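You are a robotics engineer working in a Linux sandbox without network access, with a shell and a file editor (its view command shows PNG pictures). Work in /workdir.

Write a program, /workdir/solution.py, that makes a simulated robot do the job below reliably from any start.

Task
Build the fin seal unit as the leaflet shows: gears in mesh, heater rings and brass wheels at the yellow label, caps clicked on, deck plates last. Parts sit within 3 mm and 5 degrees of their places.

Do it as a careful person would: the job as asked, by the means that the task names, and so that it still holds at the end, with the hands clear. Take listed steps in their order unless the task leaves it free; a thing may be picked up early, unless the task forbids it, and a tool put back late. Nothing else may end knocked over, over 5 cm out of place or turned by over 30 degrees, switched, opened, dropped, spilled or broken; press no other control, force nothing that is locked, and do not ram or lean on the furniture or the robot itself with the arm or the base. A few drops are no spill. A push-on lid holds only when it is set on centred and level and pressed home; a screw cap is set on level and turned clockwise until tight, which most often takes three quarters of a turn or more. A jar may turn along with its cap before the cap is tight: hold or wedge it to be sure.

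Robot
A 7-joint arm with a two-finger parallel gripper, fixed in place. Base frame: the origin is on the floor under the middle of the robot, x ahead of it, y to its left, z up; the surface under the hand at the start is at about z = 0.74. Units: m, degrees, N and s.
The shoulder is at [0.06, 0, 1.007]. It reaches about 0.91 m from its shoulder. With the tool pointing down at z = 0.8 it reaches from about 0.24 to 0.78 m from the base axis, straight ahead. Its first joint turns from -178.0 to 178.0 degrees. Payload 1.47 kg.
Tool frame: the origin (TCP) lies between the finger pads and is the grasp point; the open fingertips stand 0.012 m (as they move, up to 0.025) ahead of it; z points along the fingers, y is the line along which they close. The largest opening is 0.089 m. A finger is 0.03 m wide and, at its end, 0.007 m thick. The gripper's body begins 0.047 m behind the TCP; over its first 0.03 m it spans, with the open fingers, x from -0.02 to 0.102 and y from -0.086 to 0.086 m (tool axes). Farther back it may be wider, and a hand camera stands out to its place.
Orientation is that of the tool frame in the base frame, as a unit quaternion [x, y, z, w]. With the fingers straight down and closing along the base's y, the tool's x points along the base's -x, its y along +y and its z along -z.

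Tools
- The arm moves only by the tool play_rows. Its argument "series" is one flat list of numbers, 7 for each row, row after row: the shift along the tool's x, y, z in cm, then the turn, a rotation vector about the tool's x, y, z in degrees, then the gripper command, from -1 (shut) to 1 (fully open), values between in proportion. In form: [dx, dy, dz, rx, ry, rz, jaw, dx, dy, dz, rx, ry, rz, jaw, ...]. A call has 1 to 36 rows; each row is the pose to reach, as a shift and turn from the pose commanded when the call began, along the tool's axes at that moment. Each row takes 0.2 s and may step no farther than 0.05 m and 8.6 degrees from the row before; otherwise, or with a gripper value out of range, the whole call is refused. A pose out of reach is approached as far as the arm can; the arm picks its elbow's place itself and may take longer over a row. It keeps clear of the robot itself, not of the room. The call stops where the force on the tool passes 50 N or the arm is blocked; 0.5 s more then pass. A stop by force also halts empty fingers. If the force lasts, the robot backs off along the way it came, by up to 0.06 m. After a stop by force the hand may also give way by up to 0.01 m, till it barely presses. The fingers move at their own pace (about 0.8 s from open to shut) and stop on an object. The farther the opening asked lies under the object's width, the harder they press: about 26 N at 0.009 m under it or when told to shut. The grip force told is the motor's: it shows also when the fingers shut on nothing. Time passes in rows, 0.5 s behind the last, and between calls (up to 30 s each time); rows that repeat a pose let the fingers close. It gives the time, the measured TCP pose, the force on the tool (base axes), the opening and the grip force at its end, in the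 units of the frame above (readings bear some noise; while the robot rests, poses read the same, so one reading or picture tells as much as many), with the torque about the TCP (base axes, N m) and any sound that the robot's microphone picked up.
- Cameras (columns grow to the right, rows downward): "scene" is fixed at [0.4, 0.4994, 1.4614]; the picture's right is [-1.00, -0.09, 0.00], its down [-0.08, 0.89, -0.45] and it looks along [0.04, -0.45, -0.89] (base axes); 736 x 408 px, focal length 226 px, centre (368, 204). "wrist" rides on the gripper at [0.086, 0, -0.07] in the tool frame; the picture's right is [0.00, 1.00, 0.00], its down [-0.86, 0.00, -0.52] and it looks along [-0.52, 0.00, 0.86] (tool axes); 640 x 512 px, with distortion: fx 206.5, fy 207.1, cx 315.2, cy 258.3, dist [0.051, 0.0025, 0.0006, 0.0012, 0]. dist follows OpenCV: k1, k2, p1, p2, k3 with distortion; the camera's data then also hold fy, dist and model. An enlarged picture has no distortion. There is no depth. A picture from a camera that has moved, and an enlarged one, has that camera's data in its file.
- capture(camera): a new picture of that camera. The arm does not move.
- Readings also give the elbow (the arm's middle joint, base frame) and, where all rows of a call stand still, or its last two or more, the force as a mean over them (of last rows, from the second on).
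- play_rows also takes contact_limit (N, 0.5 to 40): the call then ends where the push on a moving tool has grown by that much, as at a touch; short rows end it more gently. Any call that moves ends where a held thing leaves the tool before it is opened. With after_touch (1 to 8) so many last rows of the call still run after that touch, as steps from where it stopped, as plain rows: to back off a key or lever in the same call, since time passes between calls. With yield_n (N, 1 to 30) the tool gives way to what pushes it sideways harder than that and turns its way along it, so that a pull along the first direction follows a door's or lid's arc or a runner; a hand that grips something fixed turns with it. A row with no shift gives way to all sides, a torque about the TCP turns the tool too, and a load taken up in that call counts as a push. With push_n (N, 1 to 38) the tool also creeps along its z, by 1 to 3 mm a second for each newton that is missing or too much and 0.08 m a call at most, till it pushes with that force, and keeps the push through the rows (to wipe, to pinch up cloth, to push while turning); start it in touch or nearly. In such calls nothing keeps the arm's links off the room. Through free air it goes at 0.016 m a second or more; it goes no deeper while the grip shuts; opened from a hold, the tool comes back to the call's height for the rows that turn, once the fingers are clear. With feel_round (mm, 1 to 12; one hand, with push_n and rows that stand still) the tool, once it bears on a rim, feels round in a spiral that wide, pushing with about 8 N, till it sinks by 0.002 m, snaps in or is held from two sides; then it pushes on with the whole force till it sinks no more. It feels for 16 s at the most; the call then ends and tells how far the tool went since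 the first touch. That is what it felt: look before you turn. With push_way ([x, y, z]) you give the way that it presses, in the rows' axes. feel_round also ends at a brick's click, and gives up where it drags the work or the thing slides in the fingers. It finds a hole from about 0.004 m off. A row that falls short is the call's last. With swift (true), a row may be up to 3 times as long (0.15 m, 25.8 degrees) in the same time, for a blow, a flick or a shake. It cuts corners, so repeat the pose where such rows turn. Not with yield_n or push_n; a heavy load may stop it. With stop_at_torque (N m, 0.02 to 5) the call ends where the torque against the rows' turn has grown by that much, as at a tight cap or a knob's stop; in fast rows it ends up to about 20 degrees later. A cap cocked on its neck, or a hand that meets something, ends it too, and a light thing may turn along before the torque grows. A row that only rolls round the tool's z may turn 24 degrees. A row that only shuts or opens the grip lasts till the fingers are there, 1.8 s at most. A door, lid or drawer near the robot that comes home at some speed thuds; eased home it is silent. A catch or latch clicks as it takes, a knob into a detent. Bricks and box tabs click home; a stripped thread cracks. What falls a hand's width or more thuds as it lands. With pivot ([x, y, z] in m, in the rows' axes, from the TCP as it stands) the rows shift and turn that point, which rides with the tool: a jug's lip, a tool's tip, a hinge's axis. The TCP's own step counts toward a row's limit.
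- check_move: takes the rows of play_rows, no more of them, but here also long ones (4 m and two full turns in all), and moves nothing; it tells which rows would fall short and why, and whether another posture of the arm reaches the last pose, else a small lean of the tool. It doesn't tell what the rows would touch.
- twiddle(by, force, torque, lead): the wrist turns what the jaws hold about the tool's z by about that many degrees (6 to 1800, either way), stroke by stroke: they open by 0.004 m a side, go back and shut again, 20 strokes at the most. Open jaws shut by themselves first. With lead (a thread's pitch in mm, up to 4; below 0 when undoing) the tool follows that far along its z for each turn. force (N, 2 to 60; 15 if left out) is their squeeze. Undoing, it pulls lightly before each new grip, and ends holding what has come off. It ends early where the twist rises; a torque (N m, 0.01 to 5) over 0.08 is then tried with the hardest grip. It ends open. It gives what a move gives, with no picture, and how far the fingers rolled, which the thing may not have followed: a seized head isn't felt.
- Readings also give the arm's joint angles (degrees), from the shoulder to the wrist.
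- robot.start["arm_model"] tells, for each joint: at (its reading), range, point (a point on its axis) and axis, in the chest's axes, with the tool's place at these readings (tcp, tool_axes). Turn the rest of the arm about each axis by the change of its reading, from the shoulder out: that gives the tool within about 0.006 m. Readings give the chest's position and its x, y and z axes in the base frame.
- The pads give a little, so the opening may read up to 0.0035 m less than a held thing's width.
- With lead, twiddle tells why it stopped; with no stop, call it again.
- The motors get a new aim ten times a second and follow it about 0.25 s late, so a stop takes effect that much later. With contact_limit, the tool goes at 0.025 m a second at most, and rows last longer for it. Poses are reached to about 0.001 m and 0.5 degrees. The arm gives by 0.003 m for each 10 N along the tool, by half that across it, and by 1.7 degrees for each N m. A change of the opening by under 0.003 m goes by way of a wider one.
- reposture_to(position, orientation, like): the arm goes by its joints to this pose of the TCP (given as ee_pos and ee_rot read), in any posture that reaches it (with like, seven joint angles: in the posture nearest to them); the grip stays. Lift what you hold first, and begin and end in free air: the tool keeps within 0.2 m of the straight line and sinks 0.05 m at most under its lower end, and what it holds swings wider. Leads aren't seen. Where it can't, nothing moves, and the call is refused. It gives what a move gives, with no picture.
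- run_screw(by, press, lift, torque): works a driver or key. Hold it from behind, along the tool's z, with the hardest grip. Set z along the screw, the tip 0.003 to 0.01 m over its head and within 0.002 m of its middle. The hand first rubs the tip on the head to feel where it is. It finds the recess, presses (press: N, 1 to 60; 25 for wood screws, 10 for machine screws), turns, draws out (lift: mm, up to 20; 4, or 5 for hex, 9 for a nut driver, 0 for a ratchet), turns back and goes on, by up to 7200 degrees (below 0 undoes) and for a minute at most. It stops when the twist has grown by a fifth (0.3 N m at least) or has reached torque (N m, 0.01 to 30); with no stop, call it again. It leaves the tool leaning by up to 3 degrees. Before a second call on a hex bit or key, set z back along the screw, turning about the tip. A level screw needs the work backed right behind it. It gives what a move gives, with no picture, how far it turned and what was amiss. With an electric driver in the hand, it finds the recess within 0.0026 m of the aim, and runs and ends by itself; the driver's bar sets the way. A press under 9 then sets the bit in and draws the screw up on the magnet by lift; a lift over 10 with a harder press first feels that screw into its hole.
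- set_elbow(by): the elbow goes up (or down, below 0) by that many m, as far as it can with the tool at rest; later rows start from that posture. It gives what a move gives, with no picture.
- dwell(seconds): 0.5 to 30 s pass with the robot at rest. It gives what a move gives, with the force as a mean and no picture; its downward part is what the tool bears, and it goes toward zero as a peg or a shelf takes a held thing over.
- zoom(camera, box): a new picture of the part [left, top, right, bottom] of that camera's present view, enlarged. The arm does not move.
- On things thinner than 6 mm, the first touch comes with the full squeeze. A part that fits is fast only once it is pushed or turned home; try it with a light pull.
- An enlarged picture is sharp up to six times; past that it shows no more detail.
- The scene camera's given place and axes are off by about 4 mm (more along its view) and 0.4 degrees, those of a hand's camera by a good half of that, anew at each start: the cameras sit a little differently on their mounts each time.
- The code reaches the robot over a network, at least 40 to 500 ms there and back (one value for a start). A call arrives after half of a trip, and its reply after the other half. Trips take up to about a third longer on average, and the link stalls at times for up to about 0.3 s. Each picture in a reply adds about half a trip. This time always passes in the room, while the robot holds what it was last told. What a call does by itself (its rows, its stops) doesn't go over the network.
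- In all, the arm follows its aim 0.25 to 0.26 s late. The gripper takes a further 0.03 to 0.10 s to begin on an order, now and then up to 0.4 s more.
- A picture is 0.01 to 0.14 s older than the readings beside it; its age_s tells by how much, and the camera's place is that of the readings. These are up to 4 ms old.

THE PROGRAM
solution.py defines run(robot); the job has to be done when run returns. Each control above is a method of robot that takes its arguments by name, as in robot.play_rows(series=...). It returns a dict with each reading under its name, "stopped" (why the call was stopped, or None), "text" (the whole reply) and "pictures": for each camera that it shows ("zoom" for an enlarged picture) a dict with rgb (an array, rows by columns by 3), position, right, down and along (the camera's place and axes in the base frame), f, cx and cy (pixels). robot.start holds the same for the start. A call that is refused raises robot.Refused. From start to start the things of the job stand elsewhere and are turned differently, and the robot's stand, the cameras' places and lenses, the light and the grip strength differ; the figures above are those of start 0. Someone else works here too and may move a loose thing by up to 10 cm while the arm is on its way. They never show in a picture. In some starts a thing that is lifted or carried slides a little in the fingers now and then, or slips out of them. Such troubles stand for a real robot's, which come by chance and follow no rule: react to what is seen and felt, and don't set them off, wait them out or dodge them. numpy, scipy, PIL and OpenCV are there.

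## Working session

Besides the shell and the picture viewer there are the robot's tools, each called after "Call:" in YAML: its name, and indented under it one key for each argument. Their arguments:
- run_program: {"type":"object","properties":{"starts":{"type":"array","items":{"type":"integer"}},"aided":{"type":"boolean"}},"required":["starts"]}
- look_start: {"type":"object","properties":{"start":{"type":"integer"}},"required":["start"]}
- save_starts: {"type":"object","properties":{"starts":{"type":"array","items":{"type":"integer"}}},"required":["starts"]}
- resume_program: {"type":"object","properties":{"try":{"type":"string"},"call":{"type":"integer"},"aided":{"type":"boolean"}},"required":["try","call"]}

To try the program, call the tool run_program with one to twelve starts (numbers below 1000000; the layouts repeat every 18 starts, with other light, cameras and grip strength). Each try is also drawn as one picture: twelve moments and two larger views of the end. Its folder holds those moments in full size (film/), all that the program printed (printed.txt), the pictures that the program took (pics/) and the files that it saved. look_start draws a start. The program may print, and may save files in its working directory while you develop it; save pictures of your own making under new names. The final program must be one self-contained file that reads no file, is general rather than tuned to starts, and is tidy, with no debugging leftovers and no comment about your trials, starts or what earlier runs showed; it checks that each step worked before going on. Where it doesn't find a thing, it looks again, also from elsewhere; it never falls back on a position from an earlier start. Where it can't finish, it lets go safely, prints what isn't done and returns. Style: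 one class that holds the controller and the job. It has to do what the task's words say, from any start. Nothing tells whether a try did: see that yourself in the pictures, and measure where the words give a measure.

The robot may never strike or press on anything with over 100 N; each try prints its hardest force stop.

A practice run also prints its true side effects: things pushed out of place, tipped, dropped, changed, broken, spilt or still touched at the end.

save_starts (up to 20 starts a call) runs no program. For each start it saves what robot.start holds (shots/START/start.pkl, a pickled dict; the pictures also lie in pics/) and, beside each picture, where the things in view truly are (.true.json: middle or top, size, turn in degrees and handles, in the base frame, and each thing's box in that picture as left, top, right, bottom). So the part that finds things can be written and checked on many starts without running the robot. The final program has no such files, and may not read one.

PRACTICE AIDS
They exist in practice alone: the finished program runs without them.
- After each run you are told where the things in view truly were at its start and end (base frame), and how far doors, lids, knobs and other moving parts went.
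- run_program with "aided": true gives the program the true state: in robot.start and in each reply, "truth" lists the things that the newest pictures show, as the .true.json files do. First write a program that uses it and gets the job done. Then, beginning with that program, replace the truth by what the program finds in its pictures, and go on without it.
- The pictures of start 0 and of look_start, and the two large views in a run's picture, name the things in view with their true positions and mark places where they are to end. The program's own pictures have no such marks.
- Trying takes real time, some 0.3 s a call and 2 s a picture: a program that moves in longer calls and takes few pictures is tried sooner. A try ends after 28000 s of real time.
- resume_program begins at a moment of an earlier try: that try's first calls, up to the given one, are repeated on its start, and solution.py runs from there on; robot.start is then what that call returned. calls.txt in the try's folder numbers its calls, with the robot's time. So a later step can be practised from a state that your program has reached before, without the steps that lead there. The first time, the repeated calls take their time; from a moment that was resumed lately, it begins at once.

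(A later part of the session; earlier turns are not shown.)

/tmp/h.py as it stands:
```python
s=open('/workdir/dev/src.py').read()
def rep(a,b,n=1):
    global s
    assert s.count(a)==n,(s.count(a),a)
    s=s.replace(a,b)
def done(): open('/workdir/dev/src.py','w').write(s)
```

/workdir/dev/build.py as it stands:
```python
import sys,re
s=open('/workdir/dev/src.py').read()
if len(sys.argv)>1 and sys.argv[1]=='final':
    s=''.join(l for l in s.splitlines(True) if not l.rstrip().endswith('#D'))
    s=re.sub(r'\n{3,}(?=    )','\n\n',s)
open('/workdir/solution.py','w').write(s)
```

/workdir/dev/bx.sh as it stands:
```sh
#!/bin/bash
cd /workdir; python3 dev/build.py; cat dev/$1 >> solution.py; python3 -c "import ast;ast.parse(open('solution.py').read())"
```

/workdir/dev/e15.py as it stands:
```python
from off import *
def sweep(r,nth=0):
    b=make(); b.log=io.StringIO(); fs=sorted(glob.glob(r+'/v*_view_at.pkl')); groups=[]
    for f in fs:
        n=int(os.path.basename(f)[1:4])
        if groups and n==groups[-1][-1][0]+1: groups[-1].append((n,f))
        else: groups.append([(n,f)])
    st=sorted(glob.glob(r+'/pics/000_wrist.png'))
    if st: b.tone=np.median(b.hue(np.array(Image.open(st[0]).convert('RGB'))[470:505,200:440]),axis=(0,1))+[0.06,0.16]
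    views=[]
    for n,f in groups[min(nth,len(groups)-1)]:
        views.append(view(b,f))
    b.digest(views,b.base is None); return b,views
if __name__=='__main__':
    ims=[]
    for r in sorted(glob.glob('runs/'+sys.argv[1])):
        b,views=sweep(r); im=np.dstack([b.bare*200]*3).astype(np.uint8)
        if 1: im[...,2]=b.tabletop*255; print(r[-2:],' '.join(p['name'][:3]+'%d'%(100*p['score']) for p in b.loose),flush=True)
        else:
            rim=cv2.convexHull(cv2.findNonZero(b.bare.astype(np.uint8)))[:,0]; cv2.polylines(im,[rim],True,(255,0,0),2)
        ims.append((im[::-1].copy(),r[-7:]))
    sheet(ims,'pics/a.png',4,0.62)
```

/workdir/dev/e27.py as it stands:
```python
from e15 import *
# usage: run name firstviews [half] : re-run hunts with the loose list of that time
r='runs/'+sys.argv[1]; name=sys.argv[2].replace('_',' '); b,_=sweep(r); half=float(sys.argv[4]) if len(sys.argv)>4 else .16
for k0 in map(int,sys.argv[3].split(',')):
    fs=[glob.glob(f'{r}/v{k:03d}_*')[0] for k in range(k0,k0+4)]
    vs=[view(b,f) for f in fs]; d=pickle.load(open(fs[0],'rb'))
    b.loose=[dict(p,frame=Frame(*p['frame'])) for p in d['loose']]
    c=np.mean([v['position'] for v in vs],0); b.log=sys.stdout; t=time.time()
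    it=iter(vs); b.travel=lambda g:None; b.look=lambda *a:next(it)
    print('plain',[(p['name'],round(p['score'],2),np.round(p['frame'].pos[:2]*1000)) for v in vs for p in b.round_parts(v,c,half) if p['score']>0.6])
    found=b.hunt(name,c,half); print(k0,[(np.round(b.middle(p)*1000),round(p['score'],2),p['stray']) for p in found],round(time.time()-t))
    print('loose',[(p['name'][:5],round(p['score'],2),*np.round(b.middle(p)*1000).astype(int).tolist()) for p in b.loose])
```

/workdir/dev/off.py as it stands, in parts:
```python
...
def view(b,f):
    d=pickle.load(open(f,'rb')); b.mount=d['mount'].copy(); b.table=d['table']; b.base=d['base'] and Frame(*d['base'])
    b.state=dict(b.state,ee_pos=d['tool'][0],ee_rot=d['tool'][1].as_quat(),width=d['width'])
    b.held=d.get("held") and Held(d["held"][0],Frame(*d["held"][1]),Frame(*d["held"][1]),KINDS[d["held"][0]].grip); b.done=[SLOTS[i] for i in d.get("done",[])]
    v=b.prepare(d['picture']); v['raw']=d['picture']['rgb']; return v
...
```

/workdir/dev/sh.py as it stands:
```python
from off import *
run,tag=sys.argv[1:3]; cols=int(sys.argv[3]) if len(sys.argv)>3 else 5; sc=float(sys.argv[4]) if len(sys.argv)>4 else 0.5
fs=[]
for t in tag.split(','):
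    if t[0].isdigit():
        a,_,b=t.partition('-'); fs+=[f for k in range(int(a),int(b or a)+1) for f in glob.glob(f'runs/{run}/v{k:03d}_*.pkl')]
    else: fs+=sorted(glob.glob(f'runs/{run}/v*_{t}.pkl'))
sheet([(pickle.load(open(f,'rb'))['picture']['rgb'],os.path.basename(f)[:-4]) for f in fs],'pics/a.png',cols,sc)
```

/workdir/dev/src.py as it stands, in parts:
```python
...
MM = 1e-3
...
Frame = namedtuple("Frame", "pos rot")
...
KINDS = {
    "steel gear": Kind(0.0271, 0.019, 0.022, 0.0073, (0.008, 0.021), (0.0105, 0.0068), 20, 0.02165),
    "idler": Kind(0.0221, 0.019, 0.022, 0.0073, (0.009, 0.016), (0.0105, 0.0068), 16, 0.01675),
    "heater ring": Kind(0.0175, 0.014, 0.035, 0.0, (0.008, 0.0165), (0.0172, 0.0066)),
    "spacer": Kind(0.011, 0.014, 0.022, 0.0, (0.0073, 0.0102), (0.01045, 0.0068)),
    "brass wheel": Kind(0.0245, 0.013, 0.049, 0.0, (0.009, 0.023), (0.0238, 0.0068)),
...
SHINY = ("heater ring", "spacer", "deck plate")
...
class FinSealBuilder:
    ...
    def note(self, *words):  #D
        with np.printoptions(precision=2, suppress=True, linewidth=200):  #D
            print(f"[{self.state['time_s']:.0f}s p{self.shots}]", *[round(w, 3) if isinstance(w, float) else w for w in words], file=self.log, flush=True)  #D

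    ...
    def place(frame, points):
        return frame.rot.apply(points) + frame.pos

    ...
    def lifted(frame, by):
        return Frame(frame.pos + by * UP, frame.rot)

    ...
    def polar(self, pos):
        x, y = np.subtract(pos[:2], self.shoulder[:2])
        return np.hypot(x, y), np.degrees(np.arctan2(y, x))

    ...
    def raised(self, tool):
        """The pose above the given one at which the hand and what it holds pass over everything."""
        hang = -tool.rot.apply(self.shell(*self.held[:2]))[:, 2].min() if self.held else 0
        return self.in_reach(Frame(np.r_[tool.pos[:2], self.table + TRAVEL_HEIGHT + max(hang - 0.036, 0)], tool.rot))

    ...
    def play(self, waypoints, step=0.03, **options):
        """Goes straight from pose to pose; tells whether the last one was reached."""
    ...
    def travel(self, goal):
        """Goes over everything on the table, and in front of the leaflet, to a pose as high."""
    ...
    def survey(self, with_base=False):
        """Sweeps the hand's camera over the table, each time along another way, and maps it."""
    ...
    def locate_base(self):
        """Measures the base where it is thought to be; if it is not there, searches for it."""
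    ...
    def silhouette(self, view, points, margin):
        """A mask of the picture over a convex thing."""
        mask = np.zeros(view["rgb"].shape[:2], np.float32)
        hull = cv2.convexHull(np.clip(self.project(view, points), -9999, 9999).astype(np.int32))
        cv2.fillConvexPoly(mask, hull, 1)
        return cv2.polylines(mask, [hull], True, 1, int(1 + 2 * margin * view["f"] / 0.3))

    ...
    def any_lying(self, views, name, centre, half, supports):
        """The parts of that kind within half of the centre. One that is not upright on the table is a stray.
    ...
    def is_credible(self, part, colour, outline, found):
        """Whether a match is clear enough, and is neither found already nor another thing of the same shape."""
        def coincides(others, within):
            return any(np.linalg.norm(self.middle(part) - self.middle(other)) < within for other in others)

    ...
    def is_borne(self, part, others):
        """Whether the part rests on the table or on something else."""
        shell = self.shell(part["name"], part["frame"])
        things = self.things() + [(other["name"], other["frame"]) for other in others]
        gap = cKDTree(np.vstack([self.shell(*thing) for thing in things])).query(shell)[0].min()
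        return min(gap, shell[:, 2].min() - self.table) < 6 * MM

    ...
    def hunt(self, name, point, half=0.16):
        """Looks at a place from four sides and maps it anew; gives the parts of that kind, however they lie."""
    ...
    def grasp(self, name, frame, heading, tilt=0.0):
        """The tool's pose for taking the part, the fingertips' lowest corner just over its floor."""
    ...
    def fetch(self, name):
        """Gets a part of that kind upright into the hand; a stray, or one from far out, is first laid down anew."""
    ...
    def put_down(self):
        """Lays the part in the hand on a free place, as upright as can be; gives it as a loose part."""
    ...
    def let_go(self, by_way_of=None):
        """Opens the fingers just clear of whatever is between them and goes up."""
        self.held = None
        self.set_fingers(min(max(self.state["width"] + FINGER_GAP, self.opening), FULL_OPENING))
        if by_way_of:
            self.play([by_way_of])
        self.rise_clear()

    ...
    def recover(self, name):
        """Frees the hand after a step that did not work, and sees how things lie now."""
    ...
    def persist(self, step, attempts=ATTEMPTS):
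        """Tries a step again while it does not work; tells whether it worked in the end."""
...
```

```bash
cd /workdir && grep -E "TROUBLE|lying|suspects|==|DROP|measured|sight|pinch|put down|gripped|finger room" runs/033_start1044/log.txt | cut -c1-175 | head -48
```

```text
[40s p12] == Slot(name='steel gear', xy=(0.045, -0.025), z=0.017, turn=0) 0
[40s p12] finger room [22.09 20.97 43.57 45.6  47.01 34.44 91.93]
[50s p13] sight [('steel', 1.0, 436, 300), ('steel', 0.95, 364, 310), ('steel', 0.44, 535, 406), ('space', 0.96, 378, 387), ('brass', 0.43, 376, 211)]
[55s p14] measured steel gear 0.911 [435.71 300.36 739.17] -0.815 moved [-0.03  0.81  0.  ]
[60s p14] gripped 0.022 28.1 [-0.2, 0.6, 0.3] [0.0, 0.01, -0.01] [ 0.08 -0.2   0.07]
[73s p17] == Slot(name='steel gear', xy=(0.045, 0.025), z=0.017, turn=9) 0
[73s p17] finger room [44.43 41.87 51.98 54.99 54.77 40.84 38.43]
[79s p18] sight [('steel', 1.0, 553, 301), ('steel', 1.0, 553, 302), ('steel', 0.55, 540, 410), ('cap', 1.0, 637, 353), ('cap', 0.98, 611, 407)]
[88s p19] measured steel gear 0.955 [550.25 301.12 739.17] 4.668 moved [-2.5  -0.79  0.  ]
[92s p19] gripped 0.0 22.4 [0.2, -0.1, -0.3] [0.0, 0.01, 0.02] [-0.52  0.33 -1.03]
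[92s p19] TROUBLE the steel gear is not between the fingers
[92s p19] == Slot(name='steel gear', xy=(0.045, 0.025), z=0.017, turn=9) 1
[108s p23] lying steel gear 0.8700986 0.892 0.336 [474.86 335.93 750.4 ] lean 2.505 False sunk 0.0
[108s p23] lying steel gear 0.8690267 0.863 0.333 [539.05 409.31 748.4 ] lean 0.86 False sunk 0.0
[116s p24] finger room [38.15 32.54 45.12 47.34 51.92 55.16 93.62]
[119s p25] sight [('steel', 0.97, 363, 309), ('space', 0.98, 380, 387)]
[123s p26] measured steel gear 0.928 [360.75 308.68 739.17] 4.835 moved [-2.66 -0.57  0.  ]
[127s p26] gripped 0.022 27.8 [-0.4, -0.2, -0.1] [0.05, 0.01, 0.01] [ 0.18  0.4  -0.63]
[132s p26] DROP steel gear True [ 74.47  49.19 140.  ] None
[132s p26] TROUBLE dropped on purpose
[132s p26] == Slot(name='steel gear', xy=(0.045, 0.025), z=0.017, turn=9) 2
[146s p30] lying steel gear 0.7038674 0.662 0.362 [470.64 179.71 755.75] lean 168.658 True sunk 0.0
[162s p35] lying steel gear 0.33731526 0.062 0.367 [470.59 178.67 755.61] lean 173.021 True sunk 0.0
[162s p35] TROUBLE the steel gear is not where it was seen
[162s p35] == Slot(name='steel gear', xy=(0.045, 0.025), z=0.017, turn=9) 3
[177s p39] lying steel gear 0.51880205 0.441 0.364 [469.91 178.91 754.49] lean 174.918 True sunk 0.0
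[177s p39] lying steel gear 0.39388034 0.097 0.183 [324.64 314.33 761.79] lean 72.672 True sunk 0.0
[177s p39] lying steel gear 0.35030165 0.073 0.179 [317.11 237.88 760.4 ] lean 87.147 True sunk 0.0
[199s p44] lying steel gear 0.34484607 0.068 0.387 [470.02 178.49 755.12] lean 174.797 True sunk 0.0
[199s p44] TROUBLE the steel gear is not where it was seen
[199s p44] == Slot(name='steel gear', xy=(0.045, 0.025), z=0.017, turn=9) 4
[215s p48] lying steel gear 0.5213248 0.445 0.319 [470.26 178.22 754.27] lean 174.754 True sunk 0.0
[215s p48] lying steel gear 0.3879304 0.098 0.182 [324.61 314.5  761.57] lean 72.757 True sunk 0.0
[215s p48] lying steel gear 0.34875536 0.074 0.168 [316.89 240.08 761.66] lean 86.83 True sunk 0.0
[242s p53] lying steel gear 0.9149869 0.793 0.362 [471.86 179.94 756.42] lean 169.627 True sunk 0.0
[257s p57] lying steel gear 0.34692848 0.067 0.381 [470.5  178.42 755.64] lean 171.357 True sunk 0.0
[257s p57] TROUBLE the steel gear is not where it was seen
[257s p57] == Slot(name='steel gear', xy=(0.045, 0.025), z=0.017, turn=9) 5
[272s p61] lying steel gear 0.52658594 0.443 0.348 [469.94 178.24 754.41] lean 175.544 True sunk 0.0
[272s p61] lying steel gear 0.38086987 0.088 0.191 [324.7  308.   761.61] lean 72.792 True sunk 0.0
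[272s p61] lying steel gear 0.34439847 0.08 0.182 [317.25 237.72 760.28] lean 87.074 True sunk 0.0
[297s p66] lying steel gear 0.34216645 0.065 0.363 [470.41 178.46 755.12] lean 173.385 True sunk 0.0
[297s p66] TROUBLE the steel gear is not where it was seen
[297s p66] == Slot(name='steel gear', xy=(0.045, 0.025), z=0.017, turn=9) 6
[313s p70] lying steel gear 0.5217704 0.444 0.318 [470.05 178.28 753.87] lean 176.193 True sunk 0.0
[313s p70] lying steel gear 0.3841338 0.088 0.189 [324.77 310.91 761.87] lean 72.512 True sunk 0.0
[313s p70] lying steel gear 0.345535 0.083 0.177 [317.13 237.7  760.25] lean 87.752 True sunk 0.0
[336s p75] lying steel gear 0.91410476 0.783 0.366 [471.56 180.13 756.01] lean 170.308 True sunk 0.0
```

```bash
cd /workdir && grep -E "TROUBLE|lying|suspects|==|DROP|measured|sight|pinch|put down|seated" runs/033_start1046/log.txt | awk '/DROP/{f=1} f' | cut -c1-150 | head -60
```

```text
[282s p42] DROP heater ring True [ 44.89 -24.92 140.  ] None
[282s p42] TROUBLE dropped on purpose
[282s p42] == Slot(name='heater ring', xy=(0.045, -0.025), z=0.036, turn=0) 1
[301s p47] seated 0.327 [-0.43  1.02 -0.5 ]
[334s p58] suspects [[   0.67  884.1  -199.9   749.88]]
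[374s p68] suspects []
[383s p69] sight [('heate', 1.0, 448, -498), ('brass', 0.46, 446, -498), ('brass', 0.45, 447, -498), ('brass', 0.47, 446, -496), ('brass', 0.46, 447, 
[389s p70] measured heater ring 0.982 [ 448.16 -496.68  738.88] 0.0 moved [0.6  0.87 0.  ]
[414s p73] seated 0.836 [0.54 0.88 1.8 ]
[414s p73] == Slot(name='heater ring', xy=(0.045, 0.025), z=0.036, turn=0) 0
[445s p83] suspects []
[470s p90] suspects []
[470s p90] TROUBLE no heater ring was found
[470s p90] == Slot(name='heater ring', xy=(0.045, 0.025), z=0.036, turn=0) 1
[494s p94] lying heater ring 0.26964554 0.016 0.214 [ 810.2  -208.82  796.28] lean 74.22 True sunk 0.0
[500s p95] seated 0.382 [0.39 0.93 0.16]
[515s p99] lying heater ring 0.26181006 0.02 0.488 [ 633.32 -206.91  774.64] lean 88.232 True sunk 0.0
[532s p103] lying heater ring 0.34304047 0.058 0.345 [ 632.48 -207.45  773.65] lean 88.625 True sunk 0.0
[532s p103] TROUBLE the heater ring is not where it was seen
[532s p103] == Slot(name='heater ring', xy=(0.045, 0.025), z=0.036, turn=0) 2
[555s p108] seated 0.418 [ 0.47 -1.07 -0.11]
[568s p112] lying heater ring 0.26378477 0.029 0.491 [ 633.48 -207.1   775.04] lean 88.481 True sunk 0.0
[585s p116] lying heater ring 0.3421262 0.062 0.329 [ 632.4  -207.45  773.43] lean 88.554 True sunk 0.0
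[585s p116] TROUBLE the heater ring is not where it was seen
[585s p116] == Slot(name='heater ring', xy=(0.045, 0.025), z=0.036, turn=0) 3
[606s p121] seated 0.382 [0.33 1.03 0.09]
[641s p132] suspects [[   0.68  888.1  -199.9   749.88]]
[680s p142] suspects []
[680s p142] TROUBLE no heater ring was found
[680s p142] == Slot(name='heater ring', xy=(0.045, 0.025), z=0.036, turn=0) 4
[703s p146] lying heater ring 0.23146068 0.008 0.297 [ 632.14 -207.2   774.  ] lean 89.239 True sunk 0.0
[703s p146] lying heater ring 0.22453268 -0.023 0.172 [ 810.09 -220.86  826.14] lean 89.488 True sunk 0.0
[713s p147] seated 0.373 [-0.14  1.09 -0.27]
[727s p151] lying heater ring 0.26698261 0.032 0.496 [ 633.2  -207.03  774.88] lean 88.08 True sunk 0.0
[744s p155] lying heater ring 0.3381946 0.059 0.328 [ 632.42 -207.41  773.75] lean 88.456 True sunk 0.0
[744s p155] TROUBLE the heater ring is not where it was seen
[744s p155] == Slot(name='heater ring', xy=(0.045, 0.025), z=0.036, turn=0) 5
[762s p159] lying heater ring 0.23450172 0.007 0.31 [ 632.04 -207.11  774.2 ] lean 89.673 True sunk 0.0
[762s p159] lying heater ring 0.22317147 -0.039 0.285 [ 805.12 -205.77  779.97] lean 83.919 True sunk 0.0
[771s p160] seated 0.291 [ 0.52 -0.95 -0.06]
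[784s p164] lying heater ring 0.2669986 0.025 0.494 [ 633.28 -207.18  774.49] lean 88.429 True sunk 0.0
[802s p168] lying heater ring 0.3331638 0.057 0.331 [ 632.32 -207.33  773.93] lean 88.449 True sunk 0.0
[802s p168] TROUBLE the heater ring is not where it was seen
[802s p168] == Slot(name='heater ring', xy=(0.045, 0.025), z=0.036, turn=0) 6
[820s p172] lying heater ring 0.23109755 0.002 0.304 [ 632.53 -207.05  774.19] lean 89.709 True sunk 0.0
[820s p172] lying heater ring 0.22217904 -0.009 0.154 [ 786.97 -232.05  833.87] lean 65.033 True sunk 0.0
[829s p173] seated 0.409 [0.24 0.93 0.27]
[843s p177] lying heater ring 0.26976 0.03 0.502 [ 633.29 -206.92  774.75] lean 88.295 True sunk 0.0
[862s p181] lying heater ring 0.33194447 0.058 0.317 [ 632.2  -207.38  773.76] lean 89.045 True sunk 0.0
[862s p181] TROUBLE the heater ring is not where it was seen
[862s p181] == Slot(name='heater ring', xy=(0.045, 0.025), z=0.036, turn=0) 7
[879s p185] lying heater ring 0.22821347 0.004 0.294 [ 631.95 -207.29  774.25] lean 88.559 True sunk 0.0
[879s p185] lying heater ring 0.22527479 -0.006 0.159 [ 788.03 -231.32  832.96] lean 64.92 True sunk 0.0
[888s p186] seated 0.373 [ 0.2  -1.17  0.07]
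[903s p190] lying heater ring 0.27126527 0.024 0.501 [ 633.39 -207.05  774.53] lean 88.434 True sunk 0.0
[921s p194] lying heater ring 0.33698383 0.056 0.32 [ 632.39 -207.45  773.94] lean 88.78 True sunk 0.0
[921s p194] TROUBLE the heater ring is not where it was seen
[921s p194] == Slot(name='heater ring', xy=(0.045, 0.025), z=0.036, turn=0) 8
[939s p198] lying heater ring 0.22594494 0.001 0.3 [ 632.13 -207.32  774.68] lean 89.021 True sunk 0.0
[939s p198] lying heater ring 0.22551084 -0.005 0.158 [ 787.53 -231.92  833.31] lean 65.031 True sunk 0.0
```

```bash
cd /workdir && python3 dev/sh.py 033_start1046 96-103 4 0.6 && cp pics/a.png pics/b.png && python3 dev/sh.py 033_start1044 27-30,32-35 4 0.6
```

```text
(no output)
```

View /workdir/pics/b.png

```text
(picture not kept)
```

View /workdir/pics/a.png

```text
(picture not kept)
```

```bash
cd /workdir && ls /tmp/h.py dev/e27.py && ls runs/033_start1044 | wc -l && cat /tmp/h.py - > /tmp/p46.py <<'EOF'
rep('''    def any_lying(self, views, name, centre, half, supports):''','''    def any_lying(self, views, name, centre, half, expected):''')
rep('''        supports are further parts that may lie there, hidden under those that show.
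''','''        expected holds other sightings there: they may bear out a match, or lie hidden under it.
''')
rep('''            if self.is_credible(part, colour, outline, found) and (
                    outline + 0.6 * colour > 0.7 or self.is_borne(part, found + supports)):
''','''            if self.is_credible(part, colour, outline, found, expected):
''')
rep('''    def is_credible(self, part, colour, outline, found):''','''    def is_credible(self, part, colour, outline, found, expected):''')
rep('''        least = 0.28 + 0.07 * (part["name"] in SHINY) - 0.1 * colour if colour > 0.2 else 0.5
        return outline > least - self.leniency
''','''        if outline > 0.25 and coincides(expected, 5 * MM):
            return True
        least = 0.28 + 0.07 * (part["name"] in SHINY) - 0.1 * colour if colour > 0.2 else 0.5
        return outline > least - self.leniency and (
            outline + 0.6 * colour > 0.7 or self.is_borne(part, found + expected))
''')
rep('''            mask = self.silhouette(view, points, 1.5 * MM)
            if thing == "steel gear" and shiny:''','''            mask = self.silhouette(view, points, 1.5 * MM)
            on_top = np.pi * (KINDS[name].radius * view["f"] / 0.27) ** 2 if thing == "deck plate" else 0
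            if thing == "steel gear" and shiny:''')
rep('''            elif thing == name or shiny or (maps[name] * mask).sum() > 0.2 * mask.sum():''','''            elif thing == name or shiny or (maps[name] * mask).sum() > max(0.2 * mask.sum(), on_top):''')
rep('''        found = self.hunt(name, self.focus, KINDS[name].radius + 0.04)
        if not found:
''','''        found = self.hunt(name, self.focus, KINDS[name].radius + 0.04) or self.hunt(name, self.focus)
        if not found:
''')
done()
EOF
python3 /tmp/p46.py && python3 dev/e27.py 033_start1044 steel_gear 32 0.067 | grep -v -E "^plain|^loose" && python3 dev/e27.py 033_start1044 steel_gear 36 | grep -v -E "^plain|^loose"; python3 dev/e27.py 033_start1046 heater_ring 100 0.0575 | grep -v -E "^plain|^loose"
```

```text
/tmp/h.py
dev/e27.py
191
[0s p0] lying steel gear 0.52717155 0.442 0.371 [470.67 178.45 755.7 ] lean 172.21 True sunk 0.0
32 [(array([471., 178., 756.]), 0.68, np.True_)] 3
[0s p0] lying steel gear 0.9061518 0.85 0.369 [470.02 178.96 754.5 ] lean 174.222 True sunk 0.0
[0s p0] lying steel gear 0.38258538 0.089 0.185 [324.66 313.86 761.71] lean 72.778 True sunk 0.0
[0s p0] lying steel gear 0.3371815 0.07 0.177 [317.11 237.72 760.24] lean 87.25 True sunk 0.0
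36 [(array([470., 179., 754.]), 0.76, np.True_)] 9
[0s p0] lying heater ring 0.34060514 0.062 0.343 [ 632.45 -207.37  773.65] lean 88.776 True sunk 0.0
100 [(array([ 632., -207.,  774.]), 0.56, np.True_)] 4
```

```bash
cd /workdir && sed -i 's|on_top = np.pi \* (KINDS\[name\].radius \* view\["f"\] / 0.27) \*\* 2|on_top = np.pi * (KINDS[name].radius * view["f"] / 0.22) ** 2|' dev/src.py && python3 dev/e27.py 033_start1044 steel_gear 32 0.067 | grep -v -E "^plain|^loose"; cp dev/src.py dev/src_v10.py; cat > dev/exp_plate.py <<'EOF'


class Exp(FinSealBuilder):
    def stack(self, name, rng):
        self.fetch(name)
        plates = [p for p in self.loose if p["name"] == "deck plate"]
        plate, kind = max(plates, key=lambda p: self.polar(p["frame"].pos)[0] + rng.normal(0, 0.08)), KINDS[name]
        spot = self.place(plate["frame"], [rng.uniform(-0.09, 0.09), min(0.011 - kind.radius, rng.uniform(-0.012, 0.0)), 0.0054 + 0.018])
        tool = self.grasp(name, Frame(spot, plate["frame"].rot), self.polar(spot)[1] + 20)
        self.travel(self.raised(tool))
        self.play([self.lifted(tool, 0.02), tool], contact_limit=4)
        self.let_go()
        self.focus = spot + np.r_[rng.normal(0, 0.04, 2), 0]
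        self.note("DROP", name, "on", spot * 1000, self.state.get("heard"))

    def searches(self, name):
        yield
        if self.failures:
            yield self.hunt(name, self.focus)

    def build(self):
        rng = np.random.default_rng(int(abs(self.lens["f"] * 1000 + self.aim.pos[0] * 1e5)) % 100000)
        self.persist(lambda _: self.locate_base(), 4)
        for name in (str(rng.choice(["idler", "brass wheel"])), "heater ring", "spacer"):
            def again(attempt):
                self.recover(name)
                if not any(p.get("stray") and p["name"] == name for p in self.loose):
                    raise RuntimeError("no stray")
                self.fetch(name)
                self.put_down()
            try:
                self.stack(name, rng)
                print(name, self.persist(again, 1))
            except RuntimeError as t:
                print("setup", t)
                self.recover(name)
        self.survey()


def run(robot):
    Exp(robot).build()
EOF
dev/bx.sh exp_plate.py && tail -3 solution.py
```

```text
[0s p0] lying steel gear 0.9496714 0.847 0.374 [470.76 178.52 755.77] lean 172.086 True sunk 0.0
[0s p0] lying steel gear 0.30600557 -0.094 0.233 [488.12 118.64 769.23] lean 73.193 True sunk 0.0
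32 [(array([471., 179., 756.]), 0.77, np.True_)] 7

def run(robot):
    Exp(robot).build()
```

Call:
run_program:
  starts: [1049,1050,1051,1052]
  aided: true

```text
start 1049: the program ran to its end; ended at 294 s after 163 calls; force stops 0; side effects: none; picture: runs/034_start1049/film.png
truly, at the start (base frame, m): fin seal base middle [0.525, 0.428, 0.783], turned -54.0 degrees; steel gear middle [0.233, 0.409, 0.749], turned 81.0 degrees; plain spacer middle [0.164, 0.438, 0.747], turned -105.0 degrees; green pulling wheel middle [0.514, 0.168, 0.746], turned 51.0 degrees; steel gear middle [0.15, 0.517, 0.749], turned 43.0 degrees; plain spacer middle [0.105, 0.67, 0.747], turned -62.0 degrees; green pulling wheel middle [0.578, 0.226, 0.746], turned -40.0 degrees; steel gear middle [0.359, 0.549, 0.749], turned -16.0 degrees; heater ring middle [0.732, 0.047, 0.747], turned -7.0 degrees; brass sealing wheel middle [0.619, 0.1, 0.746], turned -80.0 degrees; steel gear middle [0.276, 0.498, 0.749], turned 173.0 degrees; heater ring middle [0.863, 0.11, 0.747], turned 162.0 degrees; brass sealing wheel middle [0.689, 0.252, 0.746], turned -173.0 degrees; nylon idler gear middle [0.411, 0.657, 0.749], turned -172.0 degrees; deck plate middle [0.337, 0.27, 0.75], turned -44.0 degrees; deck plate middle [0.407, 0.337, 0.75], turned -45.0 degrees
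truly, at the end (base frame, m): fin seal base middle [0.525, 0.428, 0.783], turned -54.0 degrees; steel gear middle [0.233, 0.409, 0.749], turned 81.0 degrees; plain spacer middle [0.404, 0.335, 0.766], turned -29.0 degrees; green pulling wheel middle [0.514, 0.168, 0.746], turned 51.0 degrees; steel gear middle [0.15, 0.517, 0.749], turned 43.0 degrees; plain spacer middle [0.105, 0.67, 0.747], turned -62.0 degrees; green pulling wheel middle [0.578, 0.226, 0.746], turned -40.0 degrees; steel gear middle [0.359, 0.549, 0.749], turned -16.0 degrees; heater ring middle [0.732, 0.047, 0.747], turned -7.0 degrees; brass sealing wheel middle [0.619, 0.1, 0.746], turned -80.0 degrees; steel gear middle [0.276, 0.498, 0.749], turned 173.0 degrees; heater ring middle [0.401, 0.336, 0.752], turned 161.0 degrees; brass sealing wheel middle [0.039, 0.598, 0.746], turned 11.0 degrees; nylon idler gear middle [0.411, 0.657, 0.749], turned -172.0 degrees; deck plate middle [0.337, 0.27, 0.75], turned -44.0 degrees; deck plate middle [0.407, 0.337, 0.75], turned -45.0 degrees
brass wheel True
Attempt 1: no stray.
heater ring False
Attempt 1: no stray.
spacer False

start 1050: the program ran to its end; ended at 246 s after 138 calls; force stops 0; side effects: none; picture: runs/034_start1050/film.png
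truly, at the start (base frame, m): fin seal base middle [0.672, -0.03, 0.783], turned -74.0 degrees; steel gear middle [0.441, 0.176, 0.749], turned -161.0 degrees; plain spacer middle [0.677, 0.19, 0.747], turned 122.0 degrees; green pulling wheel middle [0.419, -0.327, 0.746], turned 174.0 degrees; steel gear middle [0.428, 0.294, 0.749], turned -125.0 degrees; plain spacer middle [0.62, 0.381, 0.747], turned 180.0 degrees; green pulling wheel middle [0.502, -0.27, 0.746], turned 154.0 degrees; steel gear middle [0.558, 0.154, 0.749], turned 0.0 degrees; heater ring middle [0.519, -0.435, 0.747], turned 82.0 degrees; brass sealing wheel middle [0.523, -0.357, 0.746], turned -107.0 degrees; steel gear middle [0.537, 0.279, 0.749], turned -87.0 degrees; heater ring middle [0.645, -0.499, 0.747], turned 125.0 degrees; brass sealing wheel middle [0.61, -0.367, 0.746], turned 10.0 degrees; nylon idler gear middle [0.757, 0.189, 0.749], turned -176.0 degrees; deck plate middle [0.433, -0.026, 0.75], turned -94.0 degrees; deck plate middle [0.521, -0.084, 0.75], turned -87.0 degrees
truly, at the end (base frame, m): fin seal base middle [0.672, -0.03, 0.783], turned -74.0 degrees; steel gear middle [0.441, 0.176, 0.749], turned -161.0 degrees; plain spacer middle [0.512, -0.001, 0.752], turned 177.0 degrees; green pulling wheel middle [0.419, -0.327, 0.746], turned 174.0 degrees; steel gear middle [0.428, 0.294, 0.749], turned -125.0 degrees; green pulling wheel middle [0.502, -0.27, 0.746], turned 154.0 degrees; steel gear middle [0.558, 0.154, 0.749], turned 0.0 degrees; heater ring middle [0.519, -0.435, 0.747], turned 82.0 degrees; brass sealing wheel middle [0.523, -0.357, 0.746], turned -107.0 degrees; steel gear middle [0.537, 0.279, 0.749], turned -87.0 degrees; heater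 ring middle [0.517, -0.114, 0.752], turned -121.0 degrees; brass sealing wheel middle [0.61, -0.367, 0.746], turned 10.0 degrees; nylon idler gear middle [0.512, -0.155, 0.754], turned -113.0 degrees; deck plate middle [0.433, -0.026, 0.75], turned -94.0 degrees; deck plate middle [0.521, -0.084, 0.75], turned -87.0 degrees; shaft cap middle [0.558, 0.217, 0.747], turned -93.0 degrees
Attempt 1: no stray.
idler False
Attempt 1: no stray.
heater ring False
Attempt 1: no stray.
spacer False

start 1051: the program ran to its end; ended at 258 s after 124 calls; force stops 0; side effects: none; picture: runs/034_start1051/film.png
truly, at the start (base frame, m): fin seal base middle [0.446, 0.46, 0.783], turned 136.0 degrees; steel gear middle [0.152, 0.397, 0.749], turned -93.0 degrees; plain spacer middle [0.056, 0.525, 0.747], turned 32.0 degrees; green pulling wheel middle [0.478, 0.153, 0.746], turned 54.0 degrees; steel gear middle [0.138, 0.523, 0.749], turned -133.0 degrees; plain spacer middle [0.009, 0.494, 0.747], turned -139.0 degrees; green pulling wheel middle [0.55, 0.279, 0.746], turned -37.0 degrees; steel gear middle [0.25, 0.529, 0.749], turned 160.0 degrees; heater ring middle [0.751, 0.021, 0.747], turned 136.0 degrees; brass sealing wheel middle [0.525, 0.09, 0.746], turned 54.0 degrees; steel gear middle [0.2, 0.598, 0.749], turned 36.0 degrees; heater ring middle [0.665, 0.219, 0.747], turned 112.0 degrees; brass sealing wheel middle [0.589, 0.168, 0.746], turned -34.0 degrees; nylon idler gear middle [0.309, 0.597, 0.749], turned -46.0 degrees; deck plate middle [0.268, 0.257, 0.75], turned -44.0 degrees; deck plate middle [0.354, 0.312, 0.75], turned -47.0 degrees
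truly, at the end (base frame, m): fin seal base middle [0.446, 0.46, 0.783], turned 136.0 degrees; steel gear middle [0.152, 0.397, 0.749], turned -93.0 degrees; plain spacer middle [0.309, 0.354, 0.752], turned 98.0 degrees; green pulling wheel middle [0.478, 0.153, 0.746], turned 54.0 degrees; steel gear middle [0.138, 0.523, 0.749], turned -133.0 degrees; plain spacer middle [0.009, 0.494, 0.747], turned -139.0 degrees; green pulling wheel middle [0.55, 0.279, 0.746], turned -37.0 degrees; steel gear middle [0.25, 0.529, 0.749], turned 160.0 degrees; heater ring middle [0.751, 0.021, 0.747], turned 136.0 degrees; brass sealing wheel middle [0.525, 0.09, 0.746], turned 54.0 degrees; steel gear middle [0.2, 0.598, 0.749], turned 36.0 degrees; heater ring middle [0.339, 0.318, 0.752], turned -109.0 degrees; brass sealing wheel middle [0.082, 0.617, 0.746], turned 150.0 degrees; nylon idler gear middle [0.309, 0.597, 0.749], turned -46.0 degrees; deck plate middle [0.268, 0.257, 0.75], turned -44.0 degrees; deck plate middle [0.354, 0.312, 0.75], turned -47.0 degrees
Attempt 1: the brass wheel slipped out of the fingers.
brass wheel False
Attempt 1: no stray.
heater ring False
Attempt 1: no stray.
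spacer False

start 1052: the program ran to its end; ended at 285 s after 150 calls; force stops 0; side effects: none; picture: runs/034_start1052/film.png
truly, at the start (base frame, m): fin seal base middle [0.648, -0.035, 0.783], turned -89.0 degrees; steel gear middle [0.453, 0.129, 0.749], turned 8.0 degrees; plain spacer middle [0.582, 0.291, 0.747], turned 147.0 degrees; green pulling wheel middle [0.456, -0.272, 0.746], turned -100.0 degrees; steel gear middle [0.473, 0.335, 0.749], turned 124.0 degrees; plain spacer middle [0.781, 0.221, 0.747], turned 60.0 degrees; green pulling wheel middle [0.542, -0.273, 0.746], turned 173.0 degrees; steel gear middle [0.653, 0.161, 0.749], turned -88.0 degrees; heater ring middle [0.486, -0.466, 0.747], turned -29.0 degrees; brass sealing wheel middle [0.466, -0.392, 0.746], turned 132.0 degrees; steel gear middle [0.573, 0.147, 0.749], turned -175.0 degrees; heater ring middle [0.571, -0.482, 0.747], turned -67.0 degrees; brass sealing wheel middle [0.66, -0.335, 0.746], turned 97.0 degrees; nylon idler gear middle [0.724, 0.171, 0.749], turned 95.0 degrees; deck plate middle [0.44, -0.051, 0.75], turned -100.0 degrees; deck plate middle [0.537, -0.044, 0.75], turned -90.0 degrees
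truly, at the end (base frame, m): fin seal base middle [0.648, -0.035, 0.783], turned -89.0 degrees; steel gear middle [0.453, 0.129, 0.749], turned 8.0 degrees; plain spacer middle [0.449, 0.032, 0.752], turned -138.0 degrees; green pulling wheel middle [0.456, -0.272, 0.746], turned -100.0 degrees; steel gear middle [0.473, 0.335, 0.749], turned 124.0 degrees; green pulling wheel middle [0.542, -0.273, 0.746], turned 173.0 degrees; heater ring middle [0.486, -0.466, 0.747], turned -29.0 degrees; brass sealing wheel middle [0.48, 0.23, 0.746], turned -47.0 degrees; steel gear middle [0.573, 0.147, 0.749], turned -175.0 degrees; brass sealing wheel middle [0.66, -0.335, 0.746], turned 97.0 degrees; deck plate middle [0.44, -0.051, 0.75], turned -100.0 degrees; deck plate middle [0.537, -0.045, 0.75], turned -90.0 degrees; shaft cap middle [0.676, -0.226, 0.747], turned 64.0 degrees; shaft cap middle [0.732, -0.336, 0.747], turned -152.0 degrees
brass wheel True
Attempt 1: no stray.
heater ring False
Attempt 1: no stray.
spacer False
```

```bash
cd /workdir && for r in runs/034*; do echo $r; grep -E "DROP|lying|TROUBLE" $r/log.txt | cut -c1-140; done; ls runs/034_start1050 | grep hunt | tr '\n' ' '
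```

```text
runs/034_start1049
[67s p13] DROP brass wheel on [383.42 342.6  762.27] None
[82s p17] lying brass wheel 0.39697835 0.129 0.619 [383.49 344.6  751.91] lean 1.943 True sunk 0.0
[97s p21] lying brass wheel 0.7752803 0.363 0.254 [330.96 287.33 762.39] lean 57.894 True sunk 0.005
[97s p21] lying brass wheel 0.5238671 0.007 0.289 [350.46 280.77 781.16] lean 84.943 True sunk 0.0
[97s p21] lying brass wheel 0.49675077 0.157 0.611 [383.77 344.82 751.49] lean 0.962 True sunk 0.0
[97s p21] lying brass wheel 0.3555315 -0.011 0.266 [316.65 314.73 768.77] lean 84.649 True sunk 0.005
[227s p31] DROP heater ring on [401.41 334.57 762.27] None
[242s p35] TROUBLE no stray
[266s p37] DROP spacer on [405.05 334.68 762.27] None
[281s p41] TROUBLE no stray
runs/034_start1050
[96s p17] DROP idler on [ 512.1  -153.87  762.48] None
[111s p21] lying idler 0.523087 -0.038 0.391 [467.38 -49.27 758.68] lean 122.06 True sunk 0.0
[111s p21] lying idler 0.5026239 -0.059 0.392 [464.02 -92.54 758.08] lean 122.233 True sunk 0.0
[111s p21] lying idler 0.45057642 -0.1 0.394 [470.08  -9.47 758.57] lean 122.435 True sunk 0.0
[111s p21] lying idler 0.44335377 -0.108 0.326 [553.01 -39.39 759.82] lean 103.125 True sunk 0.0
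[111s p21] TROUBLE no stray
[176s p26] DROP heater ring on [ 514.62 -113.7   762.48] None
[190s p30] TROUBLE no stray
[215s p32] DROP spacer on [509.8   -2.18 762.48] None
[233s p36] TROUBLE no stray
runs/034_start1051
[76s p14] DROP brass wheel on [322.22 329.6  762.09] None
[92s p18] lying brass wheel 0.6443469 0.421 0.632 [317.37 325.4  751.01] lean 0.861 True sunk 0.0
[92s p18] lying brass wheel 0.33185378 0.001 0.276 [324.3  288.59 833.23] lean 60.278 True sunk 0.0
[92s p18] lying brass wheel 0.3103568 0.047 0.349 [328.58 225.25 770.04] lean 86.33 True sunk 0.0
[112s p22] lying brass wheel 0.8691871 0.494 0.274 [272.66 277.   767.72] lean 82.26 True sunk 0.0
[112s p22] lying brass wheel 0.6459557 0.288 0.586 [317.58 325.73 751.1 ] lean 1.318 True sunk 0.0
[112s p22] lying brass wheel 0.591372 0.113 0.34 [286.58 263.82 767.87] lean 84.72 True sunk 0.0
[112s p22] lying brass wheel 0.5766589 0.178 0.281 [253.34 295.69 767.61] lean 82.087 True sunk 0.0
[153s p23] TROUBLE the brass wheel slipped out of the fingers
[184s p25] DROP heater ring on [340.81 320.28 762.09] None
[200s p29] TROUBLE no stray
[225s p31] DROP spacer on [312.19 357.35 762.09] None
[240s p35] lying spacer 0.31933182 -0.004 0.366 [213.57 332.41 765.98] lean 83.992 True sunk 0.0
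[240s p35] TROUBLE no stray
runs/034_start1052
[74s p14] DROP brass wheel on [525.1  -30.15 762.92] None
[88s p18] lying brass wheel 0.45165908 0.16 0.637 [525.1  -30.9  752.02] lean 1.63 True sunk 0.0
[102s p22] lying brass wheel 0.84723324 0.491 0.263 [463.57 -18.79 771.47] lean 85.121 True sunk 0.005
[102s p22] lying brass wheel 0.72835463 0.124 0.277 [459.77 -42.16 770.62] lean 85.109 True sunk 0.005
[102s p22] lying brass wheel 0.67516404 0.109 0.26 [467.61   1.84 772.88] lean 86.94 True sunk 0.0
[102s p22] lying brass wheel 0.53186744 0.189 0.637 [525.33 -30.68 751.57] lean 1.698 True sunk 0.0
[209s p29] DROP heater ring on [532.11 -60.22 762.92] None
[223s p33] TROUBLE no stray
[255s p35] DROP spacer on [451.18  36.12 762.92] None
[270s p39] TROUBLE no stray
v018_hunt.pkl v019_hunt.pkl v020_hunt.pkl v021_hunt.pkl v027_hunt.pkl v028_hunt.pkl v029_hunt.pkl v030_hunt.pkl v033_hunt.pkl v034_hunt.pkl v035_hunt.pkl v036_hunt.pkl 
```

```bash
cd /workdir; ls; wc dev/src.py; python3 dev/build.py final && python3 /tmp/lint.py; awk 'length>120' solution.py; wc solution.py
```

```text
dev
pics
runs
shots
solution.py
start0
  1950  13221 113916 dev/src.py
[]
  1893  12740 108244 solution.py
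```

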